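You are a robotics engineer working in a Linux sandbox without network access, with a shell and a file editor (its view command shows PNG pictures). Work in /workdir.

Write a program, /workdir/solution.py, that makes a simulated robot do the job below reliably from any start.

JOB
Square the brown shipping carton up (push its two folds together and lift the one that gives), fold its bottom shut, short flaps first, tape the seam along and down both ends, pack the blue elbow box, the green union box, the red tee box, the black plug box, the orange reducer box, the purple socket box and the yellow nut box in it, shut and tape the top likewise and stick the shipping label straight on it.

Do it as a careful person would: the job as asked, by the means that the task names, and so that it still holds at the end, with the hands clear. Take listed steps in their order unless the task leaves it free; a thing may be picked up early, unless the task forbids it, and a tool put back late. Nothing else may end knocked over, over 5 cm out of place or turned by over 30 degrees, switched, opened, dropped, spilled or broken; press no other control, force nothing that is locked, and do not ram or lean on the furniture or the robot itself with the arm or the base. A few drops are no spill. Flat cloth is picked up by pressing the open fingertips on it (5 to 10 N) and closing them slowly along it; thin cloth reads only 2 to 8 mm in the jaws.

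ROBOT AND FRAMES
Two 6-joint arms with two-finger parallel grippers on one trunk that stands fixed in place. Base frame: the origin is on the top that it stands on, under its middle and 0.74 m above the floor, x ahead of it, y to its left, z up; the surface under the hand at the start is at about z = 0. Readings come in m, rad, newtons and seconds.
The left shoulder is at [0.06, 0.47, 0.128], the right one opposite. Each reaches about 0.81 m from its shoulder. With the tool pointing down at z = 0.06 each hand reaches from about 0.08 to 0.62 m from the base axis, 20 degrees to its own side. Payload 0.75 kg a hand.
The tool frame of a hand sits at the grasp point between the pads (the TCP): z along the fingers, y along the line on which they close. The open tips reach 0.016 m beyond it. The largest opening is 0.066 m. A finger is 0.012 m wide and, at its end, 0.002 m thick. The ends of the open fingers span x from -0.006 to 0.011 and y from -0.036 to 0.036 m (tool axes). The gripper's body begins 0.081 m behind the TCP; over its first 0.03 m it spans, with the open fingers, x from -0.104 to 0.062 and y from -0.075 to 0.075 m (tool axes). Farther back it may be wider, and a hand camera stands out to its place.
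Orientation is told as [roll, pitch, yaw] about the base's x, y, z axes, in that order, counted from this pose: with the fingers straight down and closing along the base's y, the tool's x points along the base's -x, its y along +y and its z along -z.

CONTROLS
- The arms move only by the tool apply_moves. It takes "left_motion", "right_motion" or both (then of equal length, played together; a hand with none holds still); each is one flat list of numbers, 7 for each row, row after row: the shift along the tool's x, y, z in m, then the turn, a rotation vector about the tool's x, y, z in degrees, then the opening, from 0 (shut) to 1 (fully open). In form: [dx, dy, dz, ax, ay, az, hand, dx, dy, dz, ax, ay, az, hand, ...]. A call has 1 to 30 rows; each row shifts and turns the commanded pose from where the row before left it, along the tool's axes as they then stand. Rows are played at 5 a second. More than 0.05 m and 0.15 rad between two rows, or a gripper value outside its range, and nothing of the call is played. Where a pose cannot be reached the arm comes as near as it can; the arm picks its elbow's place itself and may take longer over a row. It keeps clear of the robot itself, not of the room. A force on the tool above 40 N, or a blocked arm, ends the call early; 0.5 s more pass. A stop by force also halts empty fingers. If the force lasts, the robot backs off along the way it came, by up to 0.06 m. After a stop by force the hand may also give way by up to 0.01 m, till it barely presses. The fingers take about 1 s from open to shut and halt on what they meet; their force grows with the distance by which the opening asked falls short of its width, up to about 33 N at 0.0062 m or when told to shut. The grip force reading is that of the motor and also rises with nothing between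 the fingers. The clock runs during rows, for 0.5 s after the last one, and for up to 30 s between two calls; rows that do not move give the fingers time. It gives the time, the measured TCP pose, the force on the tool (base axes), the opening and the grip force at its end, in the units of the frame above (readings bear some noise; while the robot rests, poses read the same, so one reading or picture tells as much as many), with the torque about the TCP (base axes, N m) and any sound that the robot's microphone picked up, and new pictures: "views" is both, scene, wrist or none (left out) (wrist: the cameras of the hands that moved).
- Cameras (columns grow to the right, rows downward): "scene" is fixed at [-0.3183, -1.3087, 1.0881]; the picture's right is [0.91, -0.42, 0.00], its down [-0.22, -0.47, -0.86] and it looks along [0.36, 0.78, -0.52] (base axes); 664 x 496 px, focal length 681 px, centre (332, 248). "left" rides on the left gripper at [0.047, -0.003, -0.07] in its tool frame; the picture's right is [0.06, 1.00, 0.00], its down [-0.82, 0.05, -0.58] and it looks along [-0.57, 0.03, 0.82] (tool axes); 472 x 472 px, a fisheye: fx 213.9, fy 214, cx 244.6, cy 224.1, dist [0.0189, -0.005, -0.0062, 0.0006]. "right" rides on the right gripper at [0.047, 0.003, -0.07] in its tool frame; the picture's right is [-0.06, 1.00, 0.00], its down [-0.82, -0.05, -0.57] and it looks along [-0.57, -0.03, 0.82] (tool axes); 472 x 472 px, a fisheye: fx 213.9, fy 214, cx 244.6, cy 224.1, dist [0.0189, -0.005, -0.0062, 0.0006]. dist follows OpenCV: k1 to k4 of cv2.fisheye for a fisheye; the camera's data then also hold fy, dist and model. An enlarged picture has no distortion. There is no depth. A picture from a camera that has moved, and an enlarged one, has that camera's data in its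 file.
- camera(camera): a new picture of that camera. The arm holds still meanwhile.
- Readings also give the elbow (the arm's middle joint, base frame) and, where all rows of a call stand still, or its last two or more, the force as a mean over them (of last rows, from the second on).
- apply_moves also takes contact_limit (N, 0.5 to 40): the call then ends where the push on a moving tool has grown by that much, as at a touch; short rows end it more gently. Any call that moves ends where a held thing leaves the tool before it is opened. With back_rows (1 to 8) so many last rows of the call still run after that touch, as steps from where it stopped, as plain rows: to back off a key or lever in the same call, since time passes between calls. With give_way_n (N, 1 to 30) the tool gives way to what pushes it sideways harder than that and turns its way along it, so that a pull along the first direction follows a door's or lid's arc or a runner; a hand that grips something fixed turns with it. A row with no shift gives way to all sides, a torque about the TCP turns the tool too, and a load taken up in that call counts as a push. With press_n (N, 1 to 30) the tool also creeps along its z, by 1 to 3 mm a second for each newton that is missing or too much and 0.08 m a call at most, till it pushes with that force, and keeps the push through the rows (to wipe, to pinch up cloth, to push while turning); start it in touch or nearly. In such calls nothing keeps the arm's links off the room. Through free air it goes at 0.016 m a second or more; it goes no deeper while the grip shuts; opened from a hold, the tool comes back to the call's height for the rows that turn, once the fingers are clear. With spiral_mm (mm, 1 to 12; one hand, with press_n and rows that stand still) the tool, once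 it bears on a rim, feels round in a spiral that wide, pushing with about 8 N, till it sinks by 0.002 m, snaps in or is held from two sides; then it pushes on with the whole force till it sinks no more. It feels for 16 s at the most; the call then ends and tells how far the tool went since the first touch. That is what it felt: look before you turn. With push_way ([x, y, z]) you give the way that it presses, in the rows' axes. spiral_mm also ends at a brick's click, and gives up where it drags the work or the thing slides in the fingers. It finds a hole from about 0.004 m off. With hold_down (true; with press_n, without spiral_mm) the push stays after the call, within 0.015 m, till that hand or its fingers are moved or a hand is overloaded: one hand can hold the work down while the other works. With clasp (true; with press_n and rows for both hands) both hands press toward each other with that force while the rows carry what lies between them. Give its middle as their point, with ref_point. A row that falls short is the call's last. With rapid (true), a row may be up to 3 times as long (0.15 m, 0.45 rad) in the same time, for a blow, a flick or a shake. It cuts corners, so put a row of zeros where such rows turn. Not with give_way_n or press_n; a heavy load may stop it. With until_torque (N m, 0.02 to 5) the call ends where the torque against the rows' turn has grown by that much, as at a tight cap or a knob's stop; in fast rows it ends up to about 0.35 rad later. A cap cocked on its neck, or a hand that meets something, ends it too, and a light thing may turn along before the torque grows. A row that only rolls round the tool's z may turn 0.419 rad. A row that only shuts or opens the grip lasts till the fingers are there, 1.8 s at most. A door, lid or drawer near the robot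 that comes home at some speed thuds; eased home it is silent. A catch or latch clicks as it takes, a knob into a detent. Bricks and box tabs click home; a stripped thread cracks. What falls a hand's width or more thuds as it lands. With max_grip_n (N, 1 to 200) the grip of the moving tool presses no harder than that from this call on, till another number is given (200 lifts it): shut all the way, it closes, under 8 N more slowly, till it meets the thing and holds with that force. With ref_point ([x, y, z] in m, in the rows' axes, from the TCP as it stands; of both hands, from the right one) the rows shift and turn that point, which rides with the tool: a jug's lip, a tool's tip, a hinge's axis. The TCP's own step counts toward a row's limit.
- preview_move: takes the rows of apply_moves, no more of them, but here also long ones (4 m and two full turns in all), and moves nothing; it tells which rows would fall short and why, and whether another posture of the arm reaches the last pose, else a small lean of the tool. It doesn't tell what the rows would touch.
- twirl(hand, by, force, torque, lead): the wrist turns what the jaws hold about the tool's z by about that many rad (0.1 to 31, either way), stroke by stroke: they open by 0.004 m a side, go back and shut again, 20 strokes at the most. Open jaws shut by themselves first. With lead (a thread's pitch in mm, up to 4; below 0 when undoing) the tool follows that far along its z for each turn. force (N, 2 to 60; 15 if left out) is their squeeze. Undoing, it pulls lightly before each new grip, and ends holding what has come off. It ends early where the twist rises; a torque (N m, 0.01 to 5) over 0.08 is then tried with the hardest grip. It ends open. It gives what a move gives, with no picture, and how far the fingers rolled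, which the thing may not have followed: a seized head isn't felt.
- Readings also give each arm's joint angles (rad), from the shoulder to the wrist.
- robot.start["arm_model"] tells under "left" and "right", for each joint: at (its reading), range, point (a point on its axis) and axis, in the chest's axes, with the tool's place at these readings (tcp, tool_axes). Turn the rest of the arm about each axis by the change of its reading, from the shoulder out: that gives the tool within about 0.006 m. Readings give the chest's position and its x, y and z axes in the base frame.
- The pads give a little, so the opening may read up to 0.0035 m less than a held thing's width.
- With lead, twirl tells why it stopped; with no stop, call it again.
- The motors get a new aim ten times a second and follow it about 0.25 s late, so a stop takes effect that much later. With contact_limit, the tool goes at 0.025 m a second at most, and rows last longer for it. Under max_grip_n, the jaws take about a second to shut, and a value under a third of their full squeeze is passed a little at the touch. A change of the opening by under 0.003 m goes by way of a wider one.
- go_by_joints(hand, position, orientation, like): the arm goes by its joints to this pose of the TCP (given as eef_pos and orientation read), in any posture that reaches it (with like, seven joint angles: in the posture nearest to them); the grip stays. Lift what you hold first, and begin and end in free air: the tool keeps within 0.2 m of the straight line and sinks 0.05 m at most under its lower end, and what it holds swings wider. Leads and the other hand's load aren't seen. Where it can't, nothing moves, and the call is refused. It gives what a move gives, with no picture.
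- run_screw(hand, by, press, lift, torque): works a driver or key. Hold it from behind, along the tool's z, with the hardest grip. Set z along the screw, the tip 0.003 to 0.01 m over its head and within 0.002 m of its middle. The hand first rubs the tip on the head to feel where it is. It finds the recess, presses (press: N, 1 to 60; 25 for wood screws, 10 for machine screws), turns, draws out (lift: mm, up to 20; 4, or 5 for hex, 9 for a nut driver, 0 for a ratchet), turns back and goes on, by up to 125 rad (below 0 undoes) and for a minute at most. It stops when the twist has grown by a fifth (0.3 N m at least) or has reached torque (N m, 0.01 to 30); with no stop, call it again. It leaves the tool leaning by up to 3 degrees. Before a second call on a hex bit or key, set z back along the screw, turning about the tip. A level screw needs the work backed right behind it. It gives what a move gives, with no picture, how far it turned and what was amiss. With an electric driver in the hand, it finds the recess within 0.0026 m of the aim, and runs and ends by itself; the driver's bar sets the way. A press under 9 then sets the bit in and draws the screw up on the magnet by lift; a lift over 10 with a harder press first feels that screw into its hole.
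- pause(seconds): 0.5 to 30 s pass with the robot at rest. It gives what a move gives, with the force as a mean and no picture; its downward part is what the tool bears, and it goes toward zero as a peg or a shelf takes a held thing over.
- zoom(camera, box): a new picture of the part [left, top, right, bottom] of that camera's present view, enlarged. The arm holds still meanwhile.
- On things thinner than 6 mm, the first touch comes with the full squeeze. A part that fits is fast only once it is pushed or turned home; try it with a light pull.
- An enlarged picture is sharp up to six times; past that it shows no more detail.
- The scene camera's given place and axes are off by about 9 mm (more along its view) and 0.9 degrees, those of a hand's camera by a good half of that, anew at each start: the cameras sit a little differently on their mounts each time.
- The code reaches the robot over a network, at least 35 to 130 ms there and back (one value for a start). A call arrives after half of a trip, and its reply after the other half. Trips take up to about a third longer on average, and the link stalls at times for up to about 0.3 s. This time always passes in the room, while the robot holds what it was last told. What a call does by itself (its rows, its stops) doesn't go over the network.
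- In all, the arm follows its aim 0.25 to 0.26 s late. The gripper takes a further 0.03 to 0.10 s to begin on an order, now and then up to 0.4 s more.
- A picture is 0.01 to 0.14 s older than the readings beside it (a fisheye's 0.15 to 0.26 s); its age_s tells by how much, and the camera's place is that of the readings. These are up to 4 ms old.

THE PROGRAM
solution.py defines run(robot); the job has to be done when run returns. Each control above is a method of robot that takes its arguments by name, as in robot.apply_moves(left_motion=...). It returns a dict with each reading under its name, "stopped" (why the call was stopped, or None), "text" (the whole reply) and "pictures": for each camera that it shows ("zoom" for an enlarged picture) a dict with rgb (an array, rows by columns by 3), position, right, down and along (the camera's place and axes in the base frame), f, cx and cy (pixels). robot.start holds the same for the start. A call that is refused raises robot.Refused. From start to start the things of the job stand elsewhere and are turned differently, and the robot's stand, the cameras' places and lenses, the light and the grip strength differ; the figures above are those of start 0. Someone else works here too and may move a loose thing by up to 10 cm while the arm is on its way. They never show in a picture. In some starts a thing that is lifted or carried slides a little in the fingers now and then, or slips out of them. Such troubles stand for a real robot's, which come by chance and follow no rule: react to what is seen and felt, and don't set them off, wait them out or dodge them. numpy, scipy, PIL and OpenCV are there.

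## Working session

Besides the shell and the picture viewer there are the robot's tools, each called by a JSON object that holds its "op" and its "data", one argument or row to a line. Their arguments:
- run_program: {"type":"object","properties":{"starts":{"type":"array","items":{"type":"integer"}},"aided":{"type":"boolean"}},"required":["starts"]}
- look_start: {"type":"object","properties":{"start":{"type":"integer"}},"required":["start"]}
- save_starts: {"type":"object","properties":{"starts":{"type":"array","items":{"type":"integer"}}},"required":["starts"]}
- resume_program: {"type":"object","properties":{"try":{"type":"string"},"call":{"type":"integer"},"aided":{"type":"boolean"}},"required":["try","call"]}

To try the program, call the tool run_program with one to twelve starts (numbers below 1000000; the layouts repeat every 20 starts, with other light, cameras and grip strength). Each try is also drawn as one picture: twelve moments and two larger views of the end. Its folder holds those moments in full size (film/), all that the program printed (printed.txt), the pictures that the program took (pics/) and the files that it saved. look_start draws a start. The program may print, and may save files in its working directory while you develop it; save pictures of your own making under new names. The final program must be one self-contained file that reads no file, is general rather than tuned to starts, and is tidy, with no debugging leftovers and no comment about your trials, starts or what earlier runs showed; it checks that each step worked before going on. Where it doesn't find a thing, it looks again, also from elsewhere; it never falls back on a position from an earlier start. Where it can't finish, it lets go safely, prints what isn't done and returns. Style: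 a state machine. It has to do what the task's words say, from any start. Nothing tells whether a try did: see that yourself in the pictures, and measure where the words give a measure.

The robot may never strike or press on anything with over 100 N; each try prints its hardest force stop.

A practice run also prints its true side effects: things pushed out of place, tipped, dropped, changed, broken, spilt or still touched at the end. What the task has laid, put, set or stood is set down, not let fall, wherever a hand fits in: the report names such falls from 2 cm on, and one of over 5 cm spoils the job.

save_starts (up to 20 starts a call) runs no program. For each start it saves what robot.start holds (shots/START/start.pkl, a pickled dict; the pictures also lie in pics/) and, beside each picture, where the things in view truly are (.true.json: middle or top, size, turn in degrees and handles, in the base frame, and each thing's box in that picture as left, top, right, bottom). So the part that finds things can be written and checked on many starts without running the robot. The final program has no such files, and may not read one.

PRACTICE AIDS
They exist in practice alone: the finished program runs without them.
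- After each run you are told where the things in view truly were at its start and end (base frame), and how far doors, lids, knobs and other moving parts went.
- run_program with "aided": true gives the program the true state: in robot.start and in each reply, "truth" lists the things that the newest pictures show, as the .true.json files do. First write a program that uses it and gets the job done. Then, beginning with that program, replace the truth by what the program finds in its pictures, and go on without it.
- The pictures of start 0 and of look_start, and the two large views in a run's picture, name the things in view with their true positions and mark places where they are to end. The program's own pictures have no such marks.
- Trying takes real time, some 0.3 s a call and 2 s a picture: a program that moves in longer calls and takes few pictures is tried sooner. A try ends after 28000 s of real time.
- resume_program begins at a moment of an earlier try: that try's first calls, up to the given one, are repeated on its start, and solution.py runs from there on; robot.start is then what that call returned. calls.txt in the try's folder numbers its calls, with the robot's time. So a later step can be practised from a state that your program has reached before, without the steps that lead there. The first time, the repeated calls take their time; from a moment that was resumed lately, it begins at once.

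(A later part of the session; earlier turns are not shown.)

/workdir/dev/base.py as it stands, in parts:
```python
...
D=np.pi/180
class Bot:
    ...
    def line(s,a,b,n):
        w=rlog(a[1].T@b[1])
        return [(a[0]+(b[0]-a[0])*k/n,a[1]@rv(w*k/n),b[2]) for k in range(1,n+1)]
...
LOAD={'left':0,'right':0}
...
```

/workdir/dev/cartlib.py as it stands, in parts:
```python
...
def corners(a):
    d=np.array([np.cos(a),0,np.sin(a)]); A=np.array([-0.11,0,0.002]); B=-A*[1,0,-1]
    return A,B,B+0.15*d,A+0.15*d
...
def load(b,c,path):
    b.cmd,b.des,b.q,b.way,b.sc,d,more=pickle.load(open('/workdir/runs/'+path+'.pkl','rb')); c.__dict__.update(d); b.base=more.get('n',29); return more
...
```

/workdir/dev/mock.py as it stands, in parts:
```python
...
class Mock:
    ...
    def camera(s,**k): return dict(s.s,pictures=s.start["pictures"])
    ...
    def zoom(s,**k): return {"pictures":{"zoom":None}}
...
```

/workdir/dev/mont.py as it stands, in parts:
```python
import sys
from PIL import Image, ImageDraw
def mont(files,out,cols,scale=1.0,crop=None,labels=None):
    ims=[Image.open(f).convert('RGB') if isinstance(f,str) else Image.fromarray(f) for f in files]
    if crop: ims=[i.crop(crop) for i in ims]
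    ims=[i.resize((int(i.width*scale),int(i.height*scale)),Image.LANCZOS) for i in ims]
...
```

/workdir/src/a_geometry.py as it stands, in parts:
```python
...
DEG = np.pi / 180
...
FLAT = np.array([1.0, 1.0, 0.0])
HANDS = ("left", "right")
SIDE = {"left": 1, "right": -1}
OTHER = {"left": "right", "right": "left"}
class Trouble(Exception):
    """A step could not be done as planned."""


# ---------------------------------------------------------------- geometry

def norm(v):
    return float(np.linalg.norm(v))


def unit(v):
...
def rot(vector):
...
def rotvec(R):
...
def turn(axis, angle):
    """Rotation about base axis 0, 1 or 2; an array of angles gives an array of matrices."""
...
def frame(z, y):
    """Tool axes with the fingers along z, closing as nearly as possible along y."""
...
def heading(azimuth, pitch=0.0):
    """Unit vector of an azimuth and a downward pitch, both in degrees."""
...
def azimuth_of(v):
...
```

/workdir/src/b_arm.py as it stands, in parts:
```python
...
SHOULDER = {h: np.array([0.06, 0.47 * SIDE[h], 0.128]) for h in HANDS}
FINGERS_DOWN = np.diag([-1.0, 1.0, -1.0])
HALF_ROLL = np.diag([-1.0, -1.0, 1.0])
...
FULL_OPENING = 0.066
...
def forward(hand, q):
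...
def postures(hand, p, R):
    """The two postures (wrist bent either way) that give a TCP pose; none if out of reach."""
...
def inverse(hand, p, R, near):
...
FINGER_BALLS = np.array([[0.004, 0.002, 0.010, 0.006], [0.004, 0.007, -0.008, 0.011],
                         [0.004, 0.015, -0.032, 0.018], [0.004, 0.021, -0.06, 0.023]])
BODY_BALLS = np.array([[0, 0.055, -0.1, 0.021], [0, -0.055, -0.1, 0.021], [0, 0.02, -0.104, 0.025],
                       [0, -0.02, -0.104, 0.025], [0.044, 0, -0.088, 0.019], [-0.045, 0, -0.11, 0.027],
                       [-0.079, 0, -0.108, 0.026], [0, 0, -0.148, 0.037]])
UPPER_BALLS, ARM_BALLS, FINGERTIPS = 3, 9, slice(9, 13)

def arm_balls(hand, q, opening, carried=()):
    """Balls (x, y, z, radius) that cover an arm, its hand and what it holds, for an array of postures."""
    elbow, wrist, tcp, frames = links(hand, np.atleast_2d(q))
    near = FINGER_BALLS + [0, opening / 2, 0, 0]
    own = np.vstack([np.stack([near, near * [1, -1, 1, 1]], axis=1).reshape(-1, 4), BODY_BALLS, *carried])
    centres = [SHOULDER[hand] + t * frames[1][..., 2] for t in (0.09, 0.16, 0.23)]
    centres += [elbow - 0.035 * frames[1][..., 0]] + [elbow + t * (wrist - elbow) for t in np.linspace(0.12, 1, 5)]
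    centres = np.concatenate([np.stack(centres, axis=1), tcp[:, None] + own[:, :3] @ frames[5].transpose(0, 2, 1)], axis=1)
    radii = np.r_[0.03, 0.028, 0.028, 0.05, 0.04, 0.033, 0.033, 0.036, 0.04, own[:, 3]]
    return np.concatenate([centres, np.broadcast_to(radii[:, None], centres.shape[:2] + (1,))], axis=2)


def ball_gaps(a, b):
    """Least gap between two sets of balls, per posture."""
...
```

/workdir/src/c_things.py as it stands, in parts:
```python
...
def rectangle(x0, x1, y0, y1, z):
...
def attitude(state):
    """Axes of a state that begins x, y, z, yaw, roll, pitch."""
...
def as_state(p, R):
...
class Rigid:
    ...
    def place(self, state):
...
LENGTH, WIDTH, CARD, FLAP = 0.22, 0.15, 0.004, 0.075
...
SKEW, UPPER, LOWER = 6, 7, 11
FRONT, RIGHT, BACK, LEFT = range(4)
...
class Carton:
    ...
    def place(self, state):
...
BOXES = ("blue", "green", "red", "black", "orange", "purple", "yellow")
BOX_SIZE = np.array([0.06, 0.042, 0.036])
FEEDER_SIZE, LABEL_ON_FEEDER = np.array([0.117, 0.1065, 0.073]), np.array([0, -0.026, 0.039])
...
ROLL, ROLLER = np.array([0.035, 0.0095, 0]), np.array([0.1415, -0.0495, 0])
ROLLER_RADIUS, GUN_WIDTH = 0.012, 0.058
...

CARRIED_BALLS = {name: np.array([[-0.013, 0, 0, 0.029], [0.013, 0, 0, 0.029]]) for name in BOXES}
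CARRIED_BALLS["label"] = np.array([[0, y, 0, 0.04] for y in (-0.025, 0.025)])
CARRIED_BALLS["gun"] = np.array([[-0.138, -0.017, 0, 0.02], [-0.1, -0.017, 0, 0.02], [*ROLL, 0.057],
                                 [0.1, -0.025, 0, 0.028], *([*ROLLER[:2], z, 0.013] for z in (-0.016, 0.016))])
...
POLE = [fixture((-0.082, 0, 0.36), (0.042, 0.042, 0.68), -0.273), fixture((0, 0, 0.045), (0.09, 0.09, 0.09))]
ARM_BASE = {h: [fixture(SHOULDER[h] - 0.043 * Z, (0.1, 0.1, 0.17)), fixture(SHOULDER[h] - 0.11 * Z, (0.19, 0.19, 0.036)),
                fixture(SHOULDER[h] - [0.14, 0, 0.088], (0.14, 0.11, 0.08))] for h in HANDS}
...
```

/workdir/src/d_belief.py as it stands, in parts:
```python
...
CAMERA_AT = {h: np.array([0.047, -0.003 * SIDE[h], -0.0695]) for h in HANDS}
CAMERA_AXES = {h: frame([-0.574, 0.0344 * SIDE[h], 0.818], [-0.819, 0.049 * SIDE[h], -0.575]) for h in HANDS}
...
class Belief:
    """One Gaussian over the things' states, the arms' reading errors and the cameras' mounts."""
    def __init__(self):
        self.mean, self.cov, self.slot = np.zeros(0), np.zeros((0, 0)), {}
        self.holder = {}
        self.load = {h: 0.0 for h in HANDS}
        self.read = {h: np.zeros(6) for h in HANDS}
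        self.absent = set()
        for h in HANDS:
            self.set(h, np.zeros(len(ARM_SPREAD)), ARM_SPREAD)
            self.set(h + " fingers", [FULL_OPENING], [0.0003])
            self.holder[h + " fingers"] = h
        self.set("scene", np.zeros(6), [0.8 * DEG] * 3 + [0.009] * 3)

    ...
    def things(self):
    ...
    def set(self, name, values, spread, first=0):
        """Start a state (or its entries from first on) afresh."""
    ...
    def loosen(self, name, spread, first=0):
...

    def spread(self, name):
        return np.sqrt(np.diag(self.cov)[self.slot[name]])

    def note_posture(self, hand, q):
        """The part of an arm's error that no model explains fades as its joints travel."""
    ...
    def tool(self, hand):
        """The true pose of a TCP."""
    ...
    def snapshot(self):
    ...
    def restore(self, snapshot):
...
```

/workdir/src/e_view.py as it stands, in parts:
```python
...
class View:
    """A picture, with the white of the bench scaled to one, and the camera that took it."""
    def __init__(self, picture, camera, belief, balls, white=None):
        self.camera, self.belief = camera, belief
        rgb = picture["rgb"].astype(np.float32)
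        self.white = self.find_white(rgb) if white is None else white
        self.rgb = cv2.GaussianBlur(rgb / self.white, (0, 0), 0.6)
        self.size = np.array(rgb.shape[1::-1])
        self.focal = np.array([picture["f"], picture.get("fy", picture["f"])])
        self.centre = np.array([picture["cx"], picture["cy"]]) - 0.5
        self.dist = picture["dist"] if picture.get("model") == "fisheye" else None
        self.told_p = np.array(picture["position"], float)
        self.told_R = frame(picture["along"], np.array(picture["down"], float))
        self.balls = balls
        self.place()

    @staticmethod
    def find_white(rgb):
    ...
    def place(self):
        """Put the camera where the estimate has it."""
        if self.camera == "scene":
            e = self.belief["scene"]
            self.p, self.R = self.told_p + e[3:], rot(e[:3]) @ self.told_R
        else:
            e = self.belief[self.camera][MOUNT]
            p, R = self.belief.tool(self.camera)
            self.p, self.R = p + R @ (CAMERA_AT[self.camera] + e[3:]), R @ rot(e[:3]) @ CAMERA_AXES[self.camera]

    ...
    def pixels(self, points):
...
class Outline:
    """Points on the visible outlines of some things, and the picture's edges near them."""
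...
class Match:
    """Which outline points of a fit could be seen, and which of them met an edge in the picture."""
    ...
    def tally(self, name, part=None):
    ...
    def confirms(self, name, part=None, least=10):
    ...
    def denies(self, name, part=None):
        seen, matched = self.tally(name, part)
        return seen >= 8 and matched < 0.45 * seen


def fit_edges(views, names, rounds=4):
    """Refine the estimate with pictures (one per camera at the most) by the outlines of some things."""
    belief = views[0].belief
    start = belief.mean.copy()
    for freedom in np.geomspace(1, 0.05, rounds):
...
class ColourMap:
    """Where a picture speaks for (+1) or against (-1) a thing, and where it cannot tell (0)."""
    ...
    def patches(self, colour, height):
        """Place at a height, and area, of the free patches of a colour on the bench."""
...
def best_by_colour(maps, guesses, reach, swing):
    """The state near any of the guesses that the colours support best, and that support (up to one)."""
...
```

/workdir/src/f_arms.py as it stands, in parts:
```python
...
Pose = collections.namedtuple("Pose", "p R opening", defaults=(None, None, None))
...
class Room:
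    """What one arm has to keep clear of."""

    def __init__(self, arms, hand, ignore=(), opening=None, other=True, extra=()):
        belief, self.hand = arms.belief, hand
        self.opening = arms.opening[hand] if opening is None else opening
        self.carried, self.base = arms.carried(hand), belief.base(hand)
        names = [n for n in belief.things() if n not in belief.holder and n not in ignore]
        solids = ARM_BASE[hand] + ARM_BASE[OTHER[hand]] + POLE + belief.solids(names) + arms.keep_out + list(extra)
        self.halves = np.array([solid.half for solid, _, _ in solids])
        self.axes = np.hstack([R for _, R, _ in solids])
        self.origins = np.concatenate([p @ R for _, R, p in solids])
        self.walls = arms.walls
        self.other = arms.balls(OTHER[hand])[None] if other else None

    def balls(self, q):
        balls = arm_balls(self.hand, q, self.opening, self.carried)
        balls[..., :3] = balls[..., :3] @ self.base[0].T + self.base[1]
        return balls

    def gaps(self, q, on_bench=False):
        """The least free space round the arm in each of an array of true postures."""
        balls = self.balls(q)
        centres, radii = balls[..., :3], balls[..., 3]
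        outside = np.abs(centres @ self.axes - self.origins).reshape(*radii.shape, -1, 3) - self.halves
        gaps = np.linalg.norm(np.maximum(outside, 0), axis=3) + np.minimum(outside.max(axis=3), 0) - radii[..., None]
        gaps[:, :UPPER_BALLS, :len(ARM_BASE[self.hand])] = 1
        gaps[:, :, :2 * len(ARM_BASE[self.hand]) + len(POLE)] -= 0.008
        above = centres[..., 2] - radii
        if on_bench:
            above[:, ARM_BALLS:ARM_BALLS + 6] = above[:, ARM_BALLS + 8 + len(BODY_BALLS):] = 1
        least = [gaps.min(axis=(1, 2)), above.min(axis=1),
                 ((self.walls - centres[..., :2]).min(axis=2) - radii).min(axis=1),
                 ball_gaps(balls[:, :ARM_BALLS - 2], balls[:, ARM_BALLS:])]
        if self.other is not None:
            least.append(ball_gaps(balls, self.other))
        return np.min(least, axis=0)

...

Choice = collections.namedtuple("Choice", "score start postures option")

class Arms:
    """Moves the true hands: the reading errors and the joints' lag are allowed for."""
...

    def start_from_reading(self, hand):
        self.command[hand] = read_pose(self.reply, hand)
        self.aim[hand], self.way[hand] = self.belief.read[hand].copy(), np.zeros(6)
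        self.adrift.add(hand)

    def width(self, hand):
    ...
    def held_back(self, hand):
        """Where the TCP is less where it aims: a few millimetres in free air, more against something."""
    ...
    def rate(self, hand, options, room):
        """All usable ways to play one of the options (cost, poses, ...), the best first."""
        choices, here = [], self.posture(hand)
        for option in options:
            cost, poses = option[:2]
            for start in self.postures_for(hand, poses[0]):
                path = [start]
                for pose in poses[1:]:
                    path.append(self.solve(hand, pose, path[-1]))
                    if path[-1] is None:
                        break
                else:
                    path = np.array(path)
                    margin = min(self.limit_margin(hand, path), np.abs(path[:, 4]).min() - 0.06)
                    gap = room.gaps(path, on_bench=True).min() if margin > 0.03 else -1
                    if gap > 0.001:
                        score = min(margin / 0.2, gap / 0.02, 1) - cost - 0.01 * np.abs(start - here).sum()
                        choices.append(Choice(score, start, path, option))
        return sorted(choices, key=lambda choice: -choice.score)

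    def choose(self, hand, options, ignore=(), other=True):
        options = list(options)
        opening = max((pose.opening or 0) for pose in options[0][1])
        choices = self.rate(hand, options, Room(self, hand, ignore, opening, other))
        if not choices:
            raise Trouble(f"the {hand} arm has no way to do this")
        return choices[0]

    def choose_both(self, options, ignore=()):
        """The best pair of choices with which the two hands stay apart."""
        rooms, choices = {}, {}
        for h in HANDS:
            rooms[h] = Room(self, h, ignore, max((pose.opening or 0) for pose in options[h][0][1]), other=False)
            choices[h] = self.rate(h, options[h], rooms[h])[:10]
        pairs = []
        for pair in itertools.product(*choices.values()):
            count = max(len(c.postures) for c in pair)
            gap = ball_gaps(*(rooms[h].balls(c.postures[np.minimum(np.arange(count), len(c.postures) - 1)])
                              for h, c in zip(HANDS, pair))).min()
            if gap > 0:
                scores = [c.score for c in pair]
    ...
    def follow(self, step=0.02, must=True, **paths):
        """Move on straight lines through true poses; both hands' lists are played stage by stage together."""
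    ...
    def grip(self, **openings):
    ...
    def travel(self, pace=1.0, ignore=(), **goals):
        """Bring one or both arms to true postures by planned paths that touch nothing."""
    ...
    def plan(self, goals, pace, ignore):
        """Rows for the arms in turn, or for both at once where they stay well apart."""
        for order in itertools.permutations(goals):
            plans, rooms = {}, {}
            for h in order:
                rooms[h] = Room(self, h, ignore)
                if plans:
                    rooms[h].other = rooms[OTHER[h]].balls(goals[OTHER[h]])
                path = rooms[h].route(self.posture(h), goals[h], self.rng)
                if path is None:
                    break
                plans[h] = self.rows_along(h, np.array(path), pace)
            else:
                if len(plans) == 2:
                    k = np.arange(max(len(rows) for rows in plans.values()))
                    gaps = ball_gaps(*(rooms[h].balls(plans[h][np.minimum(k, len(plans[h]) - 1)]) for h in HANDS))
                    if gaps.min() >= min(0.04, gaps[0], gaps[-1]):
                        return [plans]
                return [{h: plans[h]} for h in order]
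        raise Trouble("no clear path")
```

```bash
cd /workdir; python3 - <<'E'
import re
def sub(f,a,b):
    s=open(f).read(); assert s.count(a)==1,(f,a,s.count(a)); open(f,'w').write(s.replace(a,b))
f='src/d_belief.py'
sub(f,'''        self.absent = set()
        for h in HANDS:''','''        self.absent = set()
        for name in THINGS:
            size = LOWER + 4 if name == "carton" else 6
            self.set(name, np.zeros(size), np.zeros(size))
        self.absent = set(THINGS)
        for h in HANDS:''')
sub(f,'''    def spread(self, name):''','''    def stretch(self, name, direction):
        """Allow for one more unknown change, which moves the first entries of a state together."""
        i = self.slot[name].start + np.arange(len(direction))
        self.cov[np.ix_(i, i)] += np.outer(direction, direction)

    def take_up(self, name, hand, spread):
        """From now on a thing's state is told in a hand's tool frame."""
        (p, R), (tool_p, tool_R) = self.pose(name), self.tool(hand)
        self.set(name, as_state((p - tool_p) @ tool_R, tool_R.T @ R), spread)
        self.holder[name], self.load[hand] = hand, MASS.get(name, 0.0)

    def let_go(self, name, spread):
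        self.set(name, as_state(*self.pose(name)), spread)
        self.load[self.holder.pop(name)] = 0.0

    def held_by(self, hand):
        return next((name for name, holder in self.holder.items() if holder == hand and name in THINGS), None)

    def spread(self, name):''')
f='src/c_things.py'
sub(f,'''

CARRIED_BALLS = {name''','''
THINGS = ("carton", "gun", "feeder", "leaflet", *BOXES, "label")
MASS = {"gun": 0.35, **dict.fromkeys(BOXES, 0.05)}
CARRIED_BALLS = {name''')
f='src/e_view.py'
sub(f,'''        self.balls = balls
        self.place()''','''        self.balls = balls
        if camera != "scene":
            self.in_tool = forward(camera, belief.read[camera])[1].T @ self.told_R
        self.place()''')
sub(f,'R @ rot(e[:3]) @ CAMERA_AXES[self.camera]','R @ rot(e[:3]) @ self.in_tool')
f='src/f_arms.py'
sub(f,'''    def __init__(self, arms, hand, ignore=(), opening=None, other=True, extra=()):''','''    def __init__(self, arms, hand, ignore=(), touch=(), opening=None, other=True):
        """Things, or (thing, part) pairs, can be ignored; those to touch concern all but the fingers and their load."""''')
sub(f,'''        names = [n for n in belief.things() if n not in belief.holder and n not in ignore]
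        solids = ARM_BASE[hand] + ARM_BASE[OTHER[hand]] + POLE + belief.solids(names) + arms.keep_out + list(extra)
''','''        solids, self.touched = ARM_BASE[hand] + ARM_BASE[OTHER[hand]] + POLE + arms.keep_out, []
        for name in belief.things():
            if name not in belief.holder and name not in ignore:
                own = [solid for i, solid in enumerate(belief.solids([name])) if (name, i) not in ignore]
                self.touched += range(len(solids), len(solids) + len(own)) if name in touch else []
                solids = solids + own
''')
sub(f,'''        above = centres[..., 2] - radii
        if on_bench:
            above[:, ARM_BALLS:ARM_BALLS + 6] = above[:, ARM_BALLS + 8 + len(BODY_BALLS):] = 1
''','''        gaps[:, FINGERS, self.touched] = gaps[:, LOAD, self.touched] = 1
        above = centres[..., 2] - radii
        if on_bench:
            above[:, FINGERS] = above[:, LOAD] = 1
''')
sub(f,'''    def choose(self, hand, options, ignore=(), other=True):
        options = list(options)
        opening = max((pose.opening or 0) for pose in options[0][1])
        choices = self.rate(hand, options, Room(self, hand, ignore, opening, other))
        if not choices:
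            raise Trouble(f"the {hand} arm has no way to do this")
        return choices[0]

    def choose_both(self, options, ignore=()):
        """The best pair of choices with which the two hands stay apart."""
        rooms, choices = {}, {}
        for h in HANDS:
            rooms[h] = Room(self, h, ignore, max((pose.opening or 0) for pose in options[h][0][1]), other=False)
            choices[h] = self.rate(h, options[h], rooms[h])[:10]
        pairs = []
        for pair in itertools.product(*choices.values()):
            count = max(len(c.postures) for c in pair)
            gap = ball_gaps(*(rooms[h].balls(c.postures[np.minimum(np.arange(count), len(c.postures) - 1)])
                              for h, c in zip(HANDS, pair))).min()
''','''    def choose(self, options, ignore=(), touch=(), other=True):
        """The best choice for each hand that has options; two hands' poses are paired off and must stay apart."""
        rooms = {h: Room(self, h, ignore, touch, other=other and len(options) == 1) for h in options}
        choices = {h: self.rate(h, options[h], rooms[h])[:10] for h in options}
        for h in options:
            if not choices[h]:
                raise Trouble(f"the {h} arm has no way to do this")
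        if len(options) == 1:
            return {h: choices[h][0] for h in options}
        pairs = []
        for pair in itertools.product(*(choices[h] for h in HANDS)):
            gap = ball_gaps(*(rooms[h].balls(c.postures, c.openings) for h, c in zip(HANDS, pair))).min()
''')
sub(f,'''    def balls(self, q):
        balls = arm_balls(self.hand, q, self.opening, self.carried)''','''    def balls(self, q, opening=None):
        balls = arm_balls(self.hand, q, self.opening if opening is None else opening, self.carried)''')
sub(f,'''    def gaps(self, q, on_bench=False):
        """The least free space round the arm in each of an array of true postures."""
        balls = self.balls(q)''','''    def gaps(self, q, opening=None, on_bench=False):
        """The least free space round the arm in each of an array of true postures."""
        balls = self.balls(q, opening)''')
sub(f,'ignore=(), touch=(), opening=None, other=True):','ignore=(), touch=(), other=True):')
sub(f,'self.opening = arms.opening[hand] if opening is None else opening','self.opening = max(arms.opening[hand], arms.width(hand))')
sub(f,'"score start postures option"','"score start postures openings option"')
sub(f,'''            cost, poses = option[:2]
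''','''            cost, poses = option[:2]
            openings = np.array([pose.opening or 0.0 for pose in poses])
            if self.belief.held_by(hand):
                openings = np.maximum(openings, self.width(hand))
''')
sub(f,'room.gaps(path, on_bench=True)','room.gaps(path, openings, on_bench=True)')
sub(f,'Choice(score, start, path, option)','Choice(score, start, path, openings, option)')
sub(f,'''    def start_from_reading(self, hand):''','''    def settle(self, hand, picture):
        """A hand camera's picture tells where the arm has come to rest."""
        R = frame(picture["along"], np.array(picture["down"], float)) @ CAMERA_AXES[hand].T
        q = inverse(hand, np.array(picture["position"]) - R @ CAMERA_AT[hand], R, self.belief.read[hand])
        if q is not None and np.abs(q - self.belief.read[hand]).max() < 0.2:
            self.belief.note_posture(hand, q)

    def start_from_reading(self, hand):''')
f='src/b_arm.py'
sub(f,'UPPER_BALLS, ARM_BALLS, FINGERTIPS = 3, 9, slice(9, 13)','UPPER_BALLS, ARM_BALLS, FINGERS, LOAD = 3, 9, slice(9, 17), slice(25, None)')
sub(f,'''    near = FINGER_BALLS + [0, opening / 2, 0, 0]
    own = np.vstack([np.stack([near, near * [1, -1, 1, 1]], axis=1).reshape(-1, 4), BODY_BALLS, *carried])
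''','''    own = np.vstack([FINGER_BALLS, FINGER_BALLS * [1, -1, 1, 1], BODY_BALLS, *carried])
    apart = np.outer(np.r_[[0.5] * 4, [-0.5] * 4, np.zeros(len(own) - 8)], Y)
    local = own[:, :3] + np.reshape(opening, (-1, 1, 1)) * apart
''')
sub(f,'tcp[:, None] + own[:, :3] @ frames[5].transpose(0, 2, 1)]','tcp[:, None] + local @ frames[5].transpose(0, 2, 1)]')
E
cat > src/g_eyes.py <<'E'
# ---------------------------------------------------------------- finding and following the things

UNMOVED = np.array([0.0003, 0.0003, 0, 0.2 * DEG, 0, 0])
JUST_FOUND = np.array([0.007, 0.007, 0.0004, 7 * DEG, 0.002, 0.002])
FOLDED_FLAT, FLAT_LEVEL = 2 * DEG, 0.0066
BOX_STANCES = ((BOX_SIZE[2] / 2, 0, 0), (BOX_SIZE[1] / 2, 90 * DEG, 0), (BOX_SIZE[0] / 2, 0, 89.5 * DEG))


def lying_carton(middle, yaw, skew):
    """The state of the carton on its front wall, with the flaps straight."""
    level = CARD + WIDTH / 2 * np.sin(skew)
    return np.r_[middle[:2], level, yaw, 90 * DEG, 0, skew, np.zeros(8)]


class Eyes:
    """Takes pictures and keeps the estimate in step with them."""

    def __init__(self, robot, arms):
        self.robot, self.arms, self.belief = robot, arms, arms.belief
        self.white, self.whole = {}, {}
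        self.tumbled, self.unsure = set(), set()

    def view(self, camera, picture):
        if camera != "scene" and picture.get("model") == "fisheye":
            self.arms.settle(camera, picture)
        balls = np.vstack([self.arms.balls(h)[:ARM_BALLS - 1 if h == camera else LOAD.start] for h in HANDS])
        view = View(picture, camera, self.belief, balls, self.white.get(camera))
        self.white[camera] = view.white
        self.whole.setdefault(camera, view)
        return view

    def look(self, camera):
        return self.view(camera, self.robot.camera(camera=camera)["pictures"][camera])

    def close_up(self, point, radius, camera="scene"):
        """An enlarged picture of a ball of space."""
        whole = self.whole[camera]
        whole.place()
        half = np.minimum(whole.focal[0] * radius / norm(point - whole.p), whole.size[1] / 2) * whole.size / whole.size[1]
        centre = np.clip(whole.pixels(np.asarray(point, float)), half, whole.size - half)
        box = np.round(np.r_[centre - half, centre + half]).astype(int).tolist()
        return self.view(camera, self.robot.zoom(camera=camera, box=box)["pictures"]["zoom"])

    def study(self, views, fingers=False, guesses=()):
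        """Refine the whole estimate. What is not where it should be is searched for in the same pictures."""
        belief = self.belief
        names = [n for n in belief.things() if n in THINGS or fingers and n.split()[0] in [v.camera for v in views]]
        for name in names:
            if name in THINGS and name != "leaflet":
                belief.loosen(name, UNMOVED)
        before = belief.snapshot()
        match = fit_edges(views, names)
        lost = [n for n in names if match.denies(n) or n == "carton" and (guesses or match.flaws(n))]
        if lost:
            belief.restore(before)
            for name in lost:
                if not (self.seek_carton(views, guesses) if name == "carton" else self.seek(name, views)):
                    names.remove(name)
                    self.unsure.add(name)
            match = fit_edges(views, names) if names else Match()
        self.unsure -= {name for name in names if match.confirms(name)}
        return match

    def trial(self, name, state, spread, views):
        """How well a thing's outline can be fitted from one starting state; the estimate stays as it is."""
        belief = self.belief
        before, absent = belief.snapshot(), set(belief.absent)
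        belief.set(name, state, spread)
        seen, matched = fit_edges(views, [name], rounds=3).tally(name)
        fitted = belief[name].copy()
        belief.restore(before)
        belief.absent = absent
        for view in views:
            view.place()
        return Trial(matched - 0.8 * (seen - matched), matched >= max(10, 0.6 * seen), fitted)

    def guesses(self, name, colours):
        """States in which a thing would explain a patch of its colour."""
        if name in BOXES:
            stances = BOX_STANCES if name in self.tumbled else BOX_STANCES[:1]
            return [[(*p[:2], z, yaw, roll, pitch) for z, roll, pitch in stances for yaw in np.arange(4) * np.pi / 4]
                    for p, area in colours.patches(name, 0.022) if 0.0005 < area < 0.007]
        if name == "carton":
            return [[lying_carton(p, yaw * DEG, FOLDED_FLAT) for yaw in (-120, -90, -60)]
                    for p, area in colours.patches("card", FLAT_LEVEL) if area > 0.008]
        if name == "feeder":
            return [[(*p[:2], FEEDER_SIZE[2] / 2, yaw * DEG, 0, 0) for yaw in (-130, -90, -50)]
                    for p, area in colours.patches("slate", 0.04) if 0.002 < area < 0.03]
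        if name == "gun":
            turns = itertools.product(range(0, 360, 40), (0, 180)) if name in self.tumbled else [(-35, 0), (0, 0), (35, 0)]
            states = [np.array([0, 0, GUN_WIDTH / 2, yaw * DEG, roll * DEG, 0]) for yaw, roll in turns]
            return [[state + np.r_[(p - attitude(state) @ ROLL) * FLAT, 0, 0, 0] for state in states]
                    for p, area in colours.patches("tape", 0.035) if 0.002 < area < 0.016]
        if name == "leaflet":
            return [[(x, y, 0, 0, 0, 30 * DEG) for x in (0.46, 0.54)] for y in (-0.03, 0.04, 0.11)]
        return []

    def seek(self, name, views):
        """Search each picture for a thing that rests on the bench. Tells whether it was found."""
        if name in self.belief.holder or name not in THINGS:
            return False
        reach = {"carton": 0.09, "feeder": 0.05, "leaflet": 0.045}.get(name, 0.02)
        swing = (8 if name == "leaflet" else 22) * DEG
        spread = np.r_[JUST_FOUND, 0.002, np.full(8, 0.004)] if name == "carton" else JUST_FOUND
        trials = []
        for view in views:
            colours = ColourMap(view, name)
            found = [best_by_colour([colours], group, reach, swing) for group in self.guesses(name, colours)[:8]]
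            for state, support, _ in sorted(found, key=lambda f: -f[1] * f[2])[:2]:
                if support > (0.1 if name == "leaflet" else 0.35):
                    turns = (0, 45, 90, 135) if name in BOXES else (0,)
                    trials += [self.trial(name, state + turned * DEG * np.eye(len(state))[3], spread, [view])
                               for turned in turns]
        best = max((t for t in trials if t.good), key=lambda t: t.score, default=None)
        if best is not None:
            self.belief.set(name, best.state, spread * (1 if name not in self.belief else 0.6))
        return best is not None

    def seek_carton(self, views, guesses):
        """Search round the carton's expected state and some others, then for the flaps that do not fit."""
        belief = self.belief
        spread = np.maximum(belief.spread("carton"), np.r_[0.008, 0.008, 0, 4 * DEG, np.zeros(11)])
        starts = [belief["carton"].copy(), *guesses]
        trials = [self.trial("carton", state, spread, views) for state in starts]
        if not max(trials, key=lambda t: t.score).good:
            maps = [ColourMap(view, "carton") for view in views]
            moved = [best_by_colour(maps, [state], 0.09, 25 * DEG)[0] for state in starts]
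            trials += [self.trial("carton", state, spread, views) for state in moved]
        best = max(trials, key=lambda t: t.score)
        before = belief.snapshot()
        belief.set("carton", best.state, spread)
        if belief["carton"][SKEW] > 45 * DEG and abs(belief["carton"][4]) < 20 * DEG:
            for flap in (FRONT, BACK, RIGHT, LEFT):
                self.seek_flap(views, flap)
            best = self.trial("carton", belief["carton"].copy(), belief.spread("carton"), views)
        if not best.good:
            belief.restore(before)
        return best.good

    def seek_flap(self, views, flap):
        """Try an upper flap at every angle, and take the best if it is clearly better than the expected one."""
        state = self.belief["carton"]

        def support(angle):
            state[UPPER + flap], total = angle, 0.0
            for view in views:
                outline = Outline(view, ["carton"], only=4 + flap)
                if len(outline.point):
                    offsets, strength, hidden = outline.search(8)
                    near = np.abs(offsets) < 1 + 0.003 * view.focal[0] / outline.dist[:, None]
                    met = ((strength > 0.15) & near).any(axis=1)
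                    total += met.sum() - 0.7 * (~met & ~hidden & ~outline.alike).sum()
            return total

        expected = state[UPPER + flap]
        angles = np.r_[expected, np.arange(-70, 96, 5) * DEG]
        scores = np.array([support(angle) for angle in angles])
        state[UPPER + flap] = expected
        if scores.max() > max(scores[0], 0) + 8:
            self.belief.set("carton", [angles[scores.argmax()]], [4 * DEG], first=UPPER + flap)


Trial = collections.namedtuple("Trial", "score good state")


E
python3 - <<'E'
def sub(f,a,b):
    s=open(f).read(); assert s.count(a)==1,(f,a,s.count(a)); open(f,'w').write(s.replace(a,b))
sub('/workdir/src/e_view.py','''        return seen >= 8 and matched < 0.45 * seen
''','''        return seen >= 8 and matched < 0.45 * seen

    def flaws(self, name):
        """The parts of a thing that are plainly in view and do not fit."""
        return [part for part in np.unique(self.part[self.name == name])
                if self.denies(name, part) and self.tally(name, part)[0] >= 16]
''')
E
cat > src/h_handwork.py <<'E'
# ---------------------------------------------------------------- what all the skills share

BENCH_MIDDLE = np.array([0.3, 0.0, 0.0])


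def vantage(target, azimuth, pitch, distance, roll=0.0, opening=FULL_OPENING):
    """The pose from which a hand's camera sees a point just clear of the fingers."""
    sight = heading(azimuth, pitch)
    R = rot(sight * roll * DEG) @ frame(sight, heading(azimuth + 90)) @ turn(1, 15 * DEG)
    return Pose(target - distance * sight - R @ CAMERA_AT["left"], R, opening)


def rolled(R, flip):
    return R @ HALF_ROLL if flip else R


class Script:
    """Named stages of poses for one or both hands."""

    def __init__(self, arms, stages, variants):
        self.arms, self.stages, self.variants = arms, stages, variants

    def run(self, *names, step=0.012, slack=None):
        """Play stages; slack is how far a hand may be held back at the end of each before it counts as jammed."""
        for name in names:
            paths = {h: stages[name] for h, stages in self.stages.items() if stages.get(name)}
            self.arms.follow(step=step, **paths)
            if slack and max(norm(self.arms.held_back(h)) for h in paths) > slack:
                raise Trouble(f"a hand jammed at '{name}'")


class Handwork:
    def __init__(self, robot):
        self.robot, self.belief = robot, Belief()
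        self.arms = Arms(robot, self.belief)
        self.eyes = Eyes(robot, self.arms)

    def open_to(self, openings):
        changed = {h: opening for h, opening in openings.items()
                   if abs(opening - self.arms.opening[h]) > 0.001 and not self.belief.held_by(h)}
        if changed:
            self.arms.grip(**changed)

    def go(self, choices):
        """Travel to the first poses of the choices. An idle arm that is in the way steps aside."""
        self.open_to({h: choice.option[1][0].opening for h, choice in choices.items()})
        pace = 0.6 if "gun" in self.belief.holder or "label" in self.belief.holder else 1.0
        goals = {h: choice.start for h, choice in choices.items()}
        for h, choice in choices.items():
            if OTHER[h] not in choices:
                room = Room(self.arms, h)
                if ball_gaps(room.balls(choice.postures, choice.openings), room.other).min() < 0.05:
                    self.rest(OTHER[h])
        try:
            self.arms.travel(pace, **goals)
        except NoPath:
            self.rest(*HANDS)
            self.arms.travel(pace, **goals)

    def rest(self, *hands):
        """Bring hands out of the way, each over its own side of the bench."""
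        for h in hands:
            spots = [(0.01 * k, [Pose(np.array([x, y * SIDE[h], z]), turn(1, -lean * DEG) @ FINGERS_DOWN, self.arms.opening[h])])
                     for k, (z, x, y, lean) in enumerate(itertools.product((0.24, 0.3), (0.36, 0.3), (0.42, 0.36), (20, 45)))]
            choice = self.arms.choose({h: spots}, other=False)[h]
            self.arms.travel(0.6 if self.belief.held_by(h) else 1.0, **{h: choice.start})

    def face(self, target, hands, attempt=0, distance=0.3, pitch=45):
        """Turn hand cameras on a point, from another side at each attempt."""
        options = {}
        for h in hands:
            bearing = azimuth_of(target - SHOULDER[h]) + (0, 30, -30, 55)[attempt % 4] * SIDE[h]
            options[h] = [(abs(aside) / 200 + abs(steeper) / 150 + abs(share - 1),
                           [vantage(target, bearing + aside, min(88, pitch + steeper), share * distance)])
                          for aside in (0, -25, 25, -55, 55) for steeper in (0, 15, -15, 35) for share in (1, 0.8, 1.2)]
        self.go(self.arms.choose(options, other=False))

    def glance(self, name, hands, guesses=()):
        """Look at a thing from where the hands are, and with the scene camera."""
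        radius = 0.24 if name in ("carton", "gun") else 0.14
        views = [self.eyes.look(h) for h in hands] + [self.eyes.close_up(self.belief.pose(name)[0], radius)]
        return self.eyes.study(views, guesses=guesses)

    def inspect(self, name, hands=HANDS, guesses=()):
        """Step back and look a thing over; if it does not show, look from elsewhere."""
        for attempt in range(4):
            target = self.belief.pose(name)[0]
            self.face(target + 0.3 * target[2] * Z, hands, attempt)
            match = self.glance(name, hands, guesses)
            if match.confirms(name):
                return match
            self.eyes.tumbled.add(name)
            if name != "carton" and attempt and self.search(name):
                return self.glance(name, hands)
        raise Trouble(f"the {name} is not to be seen")

    def search(self, name):
        """Look the whole bench over for a thing."""
        spots = [np.array([x, y, 0.0]) for y in (0.38, 0.15, -0.2, -0.42) for x in (0.2, 0.45)]
        usual = self.belief.pose(name)[0] if name in self.belief else np.array([0.3, 0.35 if name in BOXES else -0.3, 0])
        if self.seen(name, "scene"):
            return True
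        for spot in sorted(spots, key=lambda spot: norm(spot - usual)):
            hand = "left" if spot[1] > 0 else "right"
            hand = OTHER[hand] if self.belief.held_by(hand) else hand
            try:
                self.face(spot, [hand], pitch=60)
            except Trouble:
                continue
            if self.seen(name, hand):
                return True
        return False

    def seen(self, name, camera):
        views = [self.eyes.look(camera)]
        return self.eyes.seek(name, views) and self.eyes.study(views).confirms(name)

    def options(self, maker, variants):
        """Options for Arms.choose from a maker of stages; the two hands' stages are padded to equal length."""
        made = {h: [(cost, maker(h, *variant), variant) for cost, *variant in variants[h]] for h in variants}
        samples = [made[h][0][1] for h in made]
        lengths = {name: max(len(stages.get(name, ())) for stages in samples) for name in max(samples, key=len)}

        def flatten(stages):
            poses = []
            for name, length in lengths.items():
                poses += stages.get(name, [])
                poses += poses[-1:] * (length - len(stages.get(name, ())))
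            return poses

        return {h: [(cost, flatten(stages), variant) for cost, stages, variant in made[h]] for h in made}

    def script(self, maker, variants):
        return Script(self.arms, {h: maker(h, *variant) for h, variant in variants.items()}, variants)

    def prepare(self, name, maker, variants, ignore=(), touch=None):
        """Choose how the hands work on a thing, go to the first poses, and aim anew after a last look.

        The maker gives a hand's stages for a variant; variants lists (cost, *variant) for each hand.
        """
        for _ in range(4):
            choices = self.arms.choose(self.options(maker, variants), ignore, touch or [name], other=False)
            self.go(choices)
            p, R = self.belief.pose(name)
            self.glance(name, list(variants))
            now_p, now_R = self.belief.pose(name)
            if name in self.eyes.unsure:
                self.inspect(name, list(variants))
            elif norm(now_p - p) < 0.015 and norm(rotvec(R.T @ now_R)) < 8 * DEG:
                return self.script(maker, {h: choice.option[2] for h, choice in choices.items()})
        raise Trouble(f"the {name} does not stay in one place")

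    def withdraw(self, hand, distance=0.07):
        """Draw a hand back from whatever it is at, by the first way that the arm can go."""
        pose = self.arms.pose(hand)
        back = -pose.R[:, 2]
        for share, way in itertools.product((1, 0.5), (back + 0.7 * Z, Z, back)):
            try:
                return self.arms.follow(must=False, **{hand: [Pose(pose.p + share * distance * unit(way))]})
            except Trouble:
                continue
        return False

    def bear_down(self, hands, depth, least=0.012):
        """Lower fingertips that are near a surface until their aim lies this deep in it."""
        for _ in range(4):
            lacking = {h: depth - self.arms.held_back(h)[2] for h in hands}
            if max(abs(value) for value in lacking.values()) < 0.0013:
                return
            self.arms.follow(step=0.004, **{h: [Pose(self.arms.pose(h).p - np.clip(value, -least, least) * Z)]
                                            for h, value in lacking.items()})


E
python3 - <<'E'
def sub(f,a,b):
    s=open(f).read(); assert s.count(a)==1,(f,a,s.count(a)); open(f,'w').write(s.replace(a,b))
sub('/workdir/src/a_geometry.py','''    """A step could not be done as planned."""
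''','''    """A step could not be done as planned."""


class NoPath(Trouble):
    """The planner found no way between two postures."""
''')
sub('/workdir/src/f_arms.py','raise Trouble("no clear path")','raise NoPath("no clear path")')
E
```

```text
(no output)
```

```bash
cd /workdir; sed -i 's/str(\[np.round(x, 2).tolist() if not isinstance(x, str) else x for x in c.option\[2\]\])/str([np.round(x, 2).tolist() if isinstance(x, (float, np.ndarray)) else x for x in c.option[2]])/' src/z_dev.py
sed -i "s/    except Exception: say('CRASH', traceback.format_exc()\[-900:\]); raise/    except Exception as x: say('CRASH', repr(x)[:200], ' < '.join('%s:%s:%d' % (os.path.basename(f.filename)[:3], f.name, f.lineno) for f in traceback.extract_tb(x.__traceback__)[::-1])); print('CRASH', repr(x)[:200])/" src/z_dev.py
sed -i "s/^def say(\*a):/def say(*a):\n    if D.log is None: return/" src/z_dev.py
python3 dev/mock2.py $(seq 0 19) 2>&1 | cut -c1-200; grep -h CRASH tmp/mock/*/log.txt | head -3
```

```text
-- 0 make_room: the left arm has no way to do this
make_room: the left arm has no way to do this
make_room: the left arm has no way to do this
make_room: the left arm has no way to do this
Not done: make_room
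t61 cpu7 pics20 calls39 {'make_room': 4}
-- 1 t178 cpu3 pics39 calls76 {}
-- 2 make_room: there is no room for the red box
make_room: there is no room for the red box
make_room: there is no room for the red box
make_room: there is no room for the red box
Not done: make_room
t39 cpu9 pics13 calls26 {'make_room': 4}
-- 3 t160 cpu4 pics34 calls67 {}
-- 4 t112 cpu2 pics18 calls41 {}
-- 5 make_room: there is no room for the blue box
t194 cpu5 pics44 calls84 {'make_room': 1}
-- 6 t192 cpu7 pics44 calls85 {}
-- 7 t171 cpu3 pics39 calls76 {}
-- 8 make_room: there is no room for the green box
make_room: there is no room for the green box
make_room: there is no room for the green box
make_room: there is no room for the green box
Not done: make_room
t42 cpu3 pics13 calls26 {'make_room': 4}
-- 9 t166 cpu3 pics34 calls67 {}
-- 10 t155 cpu3 pics34 calls67 {}
-- 11 t161 cpu4 pics34 calls66 {}
-- 12 t161 cpu4 pics34 calls67 {}
-- 13 make_room: there is no room for the red box
make_room: there is no room for the red box
make_room: there is no room for the red box
make_room: there is no room for the red box
Not done: make_room
t41 cpu5 pics13 calls26 {'make_room': 4}
-- 14 t203 cpu6 pics44 calls85 {}
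-- 15 t162 cpu5 pics34 calls67 {}
-- 16 make_room: there is no room for the blue box
make_room: there is no room for the blue box
make_room: there is no room for the blue box
make_room: there is no room for the blue box
Not done: make_room
t25 cpu12 pics8 calls17 {'make_room': 4}
-- 17 t145 cpu4 pics29 calls57 {}
-- 18 t186 cpu5 pics39 calls76 {}
-- 19 t173 cpu4 pics39 calls75 {}
```

```bash
cd /workdir; cat > dev/mock_extra.py <<'E'
def topview(job,plots=(),name='top'):
    im=np.full((300,440,3),255,np.uint8); S=380; px=lambda p:(int(260-(p[1]-0.03)*S),int(270-p[0]*S))
    def poly(sol,col,th=1):
        s,R,p=sol; P=np.array([px(c) for c in s.corners@R.T+p if c[2]<0.6]); cv2.polylines(im,[cv2.convexHull(P)],True,col,th)
    for x in (0,0.2,0.4,0.6): cv2.line(im,px((x,.7)),px((x,-.6)),(225,225,225))
    for y in (-.4,-.2,0,.2,.4,.6): cv2.line(im,px((0,y)),px((.7,y)),(225,225,225))
    for s in plots: poly(s,(200,200,0))
    for s in FIXTURES: poly(s,(0,0,0))
    for n in job.belief.things():
        if n in THINGS:
            for s in job.belief.solids([n]): poly(s,(255,0,0) if n in BOXES else (0,100,160) if n=='carton' else (0,140,0))
    cv2.putText(im,str(D.start),(5,20),0,0.7,(0,0,0),2); cv2.rectangle(im,(0,0),(439,299),(0,0,0)); cv2.imwrite(name+'.png',im)
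def _cb(j,needed,_f=Job.clear_boxes):
    try: _f(j,needed)
    finally:
        if j.state=='make_room': topview(j,needed)
Job.clear_boxes=_cb
E
python3 dev/mock2.py 0 2 8 13 16 5 >/dev/null 2>&1; python3 dev/mont.py tmp/m1.png 3 1 tmp/mock/start{0,2,8,13,16,5}/top.png
```

```text
(no output)
```

View /workdir/tmp/m1.png

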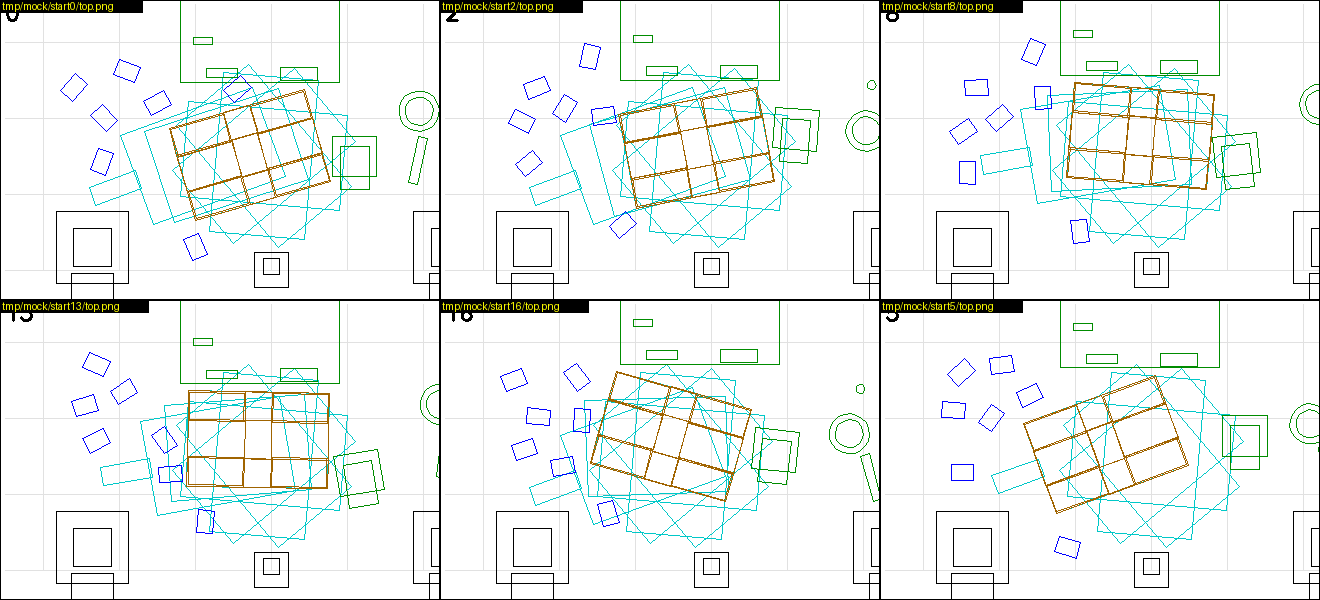

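```bash
cd /workdir; python3 - <<'E'
def sub(f,a,b):
    s=open(f).read(); assert s.count(a)==1,(f,a,s.count(a)); open(f,'w').write(s.replace(a,b))
f='/workdir/src/j_boxes.py'
s=open(f).read()
a=s.index('    def free_spots'); b=s.index('    def set_free')
s=s[:a]+'''    def free_spots(self, name, needed):
        """Places (x, y, azimuth) for a box, off the needed plots and with room for the fingers; snug ones come first."""
        belief = self.belief
        places = np.array(list(itertools.product(np.arange(0.04, 0.58, 0.015), np.arange(0.1, 0.545, 0.015), range(0, 180, 30))))
        reach = np.linalg.norm(places[:, :2] - SHOULDER["left"][:2], axis=1)
        places, reach = (values[(reach > 0.2) & (reach < 0.52)] for values in (places, reach))
        others = [n for n in belief.things() if n in THINGS and n != name]
        solids = belief.solids(others) + FIXTURES
        for other in set(others) & set(BOXES):
            p, R = belief.pose(other)
            needed = needed + [plot(p, azimuth_of(R[:, stance(R)[1]]) * DEG, FINGER_ROOM, 0.03)]

        def room(points, solids):
            spread = points @ turn(2, places[:, 2] * DEG).transpose(0, 2, 1) + (places * FLAT)[:, None]
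            return gaps_to(spread.reshape(-1, 3), solids).reshape(len(places), -1).min(axis=1)

        gap = np.minimum(room(rim(*BOX_SIZE[:2], 0.02, 3), solids + needed), room(rim(0.03, FINGER_ROOM, 0.02, 3), solids))
        moved = np.linalg.norm(places[:, :2] - belief.pose(name)[0][:2], axis=1)
        cost = 0.2 * moved + 2 * np.abs(gap - 0.012) + 2 * np.maximum(np.abs(reach - 0.35) - 0.1, 0)
        return [places[i] for i in np.argsort(cost) if gap[i] > 0.007]

    def park_box(self, name, needed):
        """Set the held box down on the bench, where it is out of the way and easy to take up again."""
        hand = self.belief.holder[name]
        _, narrow, level = stance(self.belief.pose(name)[1])
        level = turn(2, (90 - azimuth_of(level[:, narrow])) * DEG) @ level

        def maker(_, place, turned):
            return self.box_placing(name, place * FLAT, turn(2, (place[2] + turned) * DEG) @ level)

        places = self.free_spots(name, needed)[:400]
        for first in range(0, len(places), 20):
            variants = {hand: [(0.01 * k, place, turned) for k, place in enumerate(places[first:first + 20]) for turned in (0, 180)]}
            try:
                choices = self.arms.choose(self.options(maker, variants), other=False)
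            except Trouble:
                continue
            self.go(choices)
            self.check_held(name)
            script = self.script(maker, {hand: choices[hand].option[2]})
            script.run("down", step=0.015)
            self.set_free(name)
            script.run("open", "leave", step=0.025)
            self.eyes.study([self.eyes.look(hand)])
            return
        raise Trouble(f"there is no room for the {name} box")

'''+s[b:]
s=s.replace('OFF_CENTRE = 0.008\n','OFF_CENTRE, FINGER_ROOM = 0.008, 0.092\n')
s=s.replace('def gaps_to(points','''def rim(length, width, z, count=14):
    """Points round a level rectangle."""
    corners = np.array(rectangle(-length / 2, length / 2, -width / 2, width / 2, z))
    return np.vstack([np.linspace(a, b, count, endpoint=False) for a, b in zip(corners, np.roll(corners, -1, axis=0))])


def gaps_to(points''')
s=s.replace('''    outside = np.array([np.abs((np.atleast_2d(points) - p) @ R) - solid.half for solid, R, p in solids])
    return (np.linalg.norm(np.maximum(outside, 0), axis=2) + np.minimum(outside.max(axis=2), 0)).min(axis=0)
''','''    least = np.inf
    for solid, R, p in solids:
        outside = np.abs((np.atleast_2d(points) - p) @ R) - solid.half
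        least = np.minimum(least, np.linalg.norm(np.maximum(outside, 0), axis=1) + np.minimum(outside.max(axis=1), 0))
    return least
''')
s=s.replace('''in_the_way = [n for n in loose if gaps_to(self.belief.pose(n)[0], needed)[0] < 0.04]''','''in_the_way = [n for n in loose if self.box_gap(n, needed) < 0.002]''')
s=s.replace('''    def clear_boxes(self, needed):''','''    def box_gap(self, name, plots):
        p, R = self.belief.pose(name)
        return gaps_to(p + MODELS[name].solids[0].corners @ R.T, plots).min()

    def clear_boxes(self, needed):''')
open(f,'w').write(s)
f='/workdir/src/k_squaring.py'
s=open(f).read(); a=s.index('def rim('); b=s.index('def placed'); s=s[:a]+s[b:]
s=s.replace('(place[2] + turned) * DEG, 0.42, 0.25)','(place[2] + turned) * DEG, 0.36, 0.2)')
s=s.replace('stop[2] * DEG, FLAT_LENGTH, FLAT_DEPTH) for stop in stops]','stop[2] * DEG, FLAT_LENGTH + 0.012, FLAT_DEPTH + 0.012) for stop in stops]')
s=s.replace('''        stops = [start + t * (place - start) for t in (0, 0.5, 1)]
''','''        stops = [start + t * (place - start) for t in (0.25, 0.6, 1)]
''')
s=s.replace('< 0.04).sum()','< 0.03).sum()')
open(f,'w').write(s)
sub('/workdir/dev/mock2.py',"b.set('leaflet',[max(0.46,far+0.015)","b.set('leaflet',[max(0.47,far+0.015,*[t['centre'][0]+0.05 for n_,t in T.items() if n_.endswith('box') and t['centre'][1]<0.25])")
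sub('/workdir/dev/mock2.py',"b[name][:2]=j.free_spots(name,[plot(BENCH_MIDDLE,0,0.1,0.1)])[0][:2]","b[name][[0,1,3]]=j.free_spots(name,[plot(BENCH_MIDDLE,0,0.1,0.1)])[0]*[1,1,DEG]")
E
python3 dev/mock2.py $(seq 0 19) 2>&1 | cut -c1-200; grep -h CRASH tmp/mock/*/log.txt | head -3;  python3 dev/mont.py tmp/m1.png 4 0.8 tmp/mock/start{0,1,2,5,6,8,13,14,15,16,17,18}/top.png
```

```text
-- 0 t219 cpu8 pics49 calls94 {}
-- 1 t182 cpu7 pics39 calls76 {}
-- 2 t185 cpu9 pics39 calls76 {}
-- 3 t160 cpu7 pics34 calls67 {}
-- 4 t98 cpu2 pics13 calls33 {}
-- 5 t191 cpu9 pics44 calls84 {}
-- 6 t197 cpu9 pics44 calls85 {}
-- 7 t178 cpu8 pics39 calls76 {}
-- 8 t165 cpu7 pics34 calls66 {}
-- 9 t161 cpu6 pics34 calls67 {}
-- 10 t161 cpu5 pics34 calls68 {}
-- 11 t168 cpu5 pics34 calls67 {}
-- 12 t176 cpu10 pics39 calls75 {}
-- 13 t196 cpu9 pics44 calls85 {}
-- 14 t208 cpu12 pics44 calls86 {}
-- 15 t180 cpu9 pics39 calls76 {}
-- 16 t164 cpu9 pics34 calls67 {}
-- 17 t147 cpu7 pics29 calls57 {}
-- 18 t187 cpu10 pics39 calls76 {}
-- 19 t154 cpu5 pics34 calls66 {}
```

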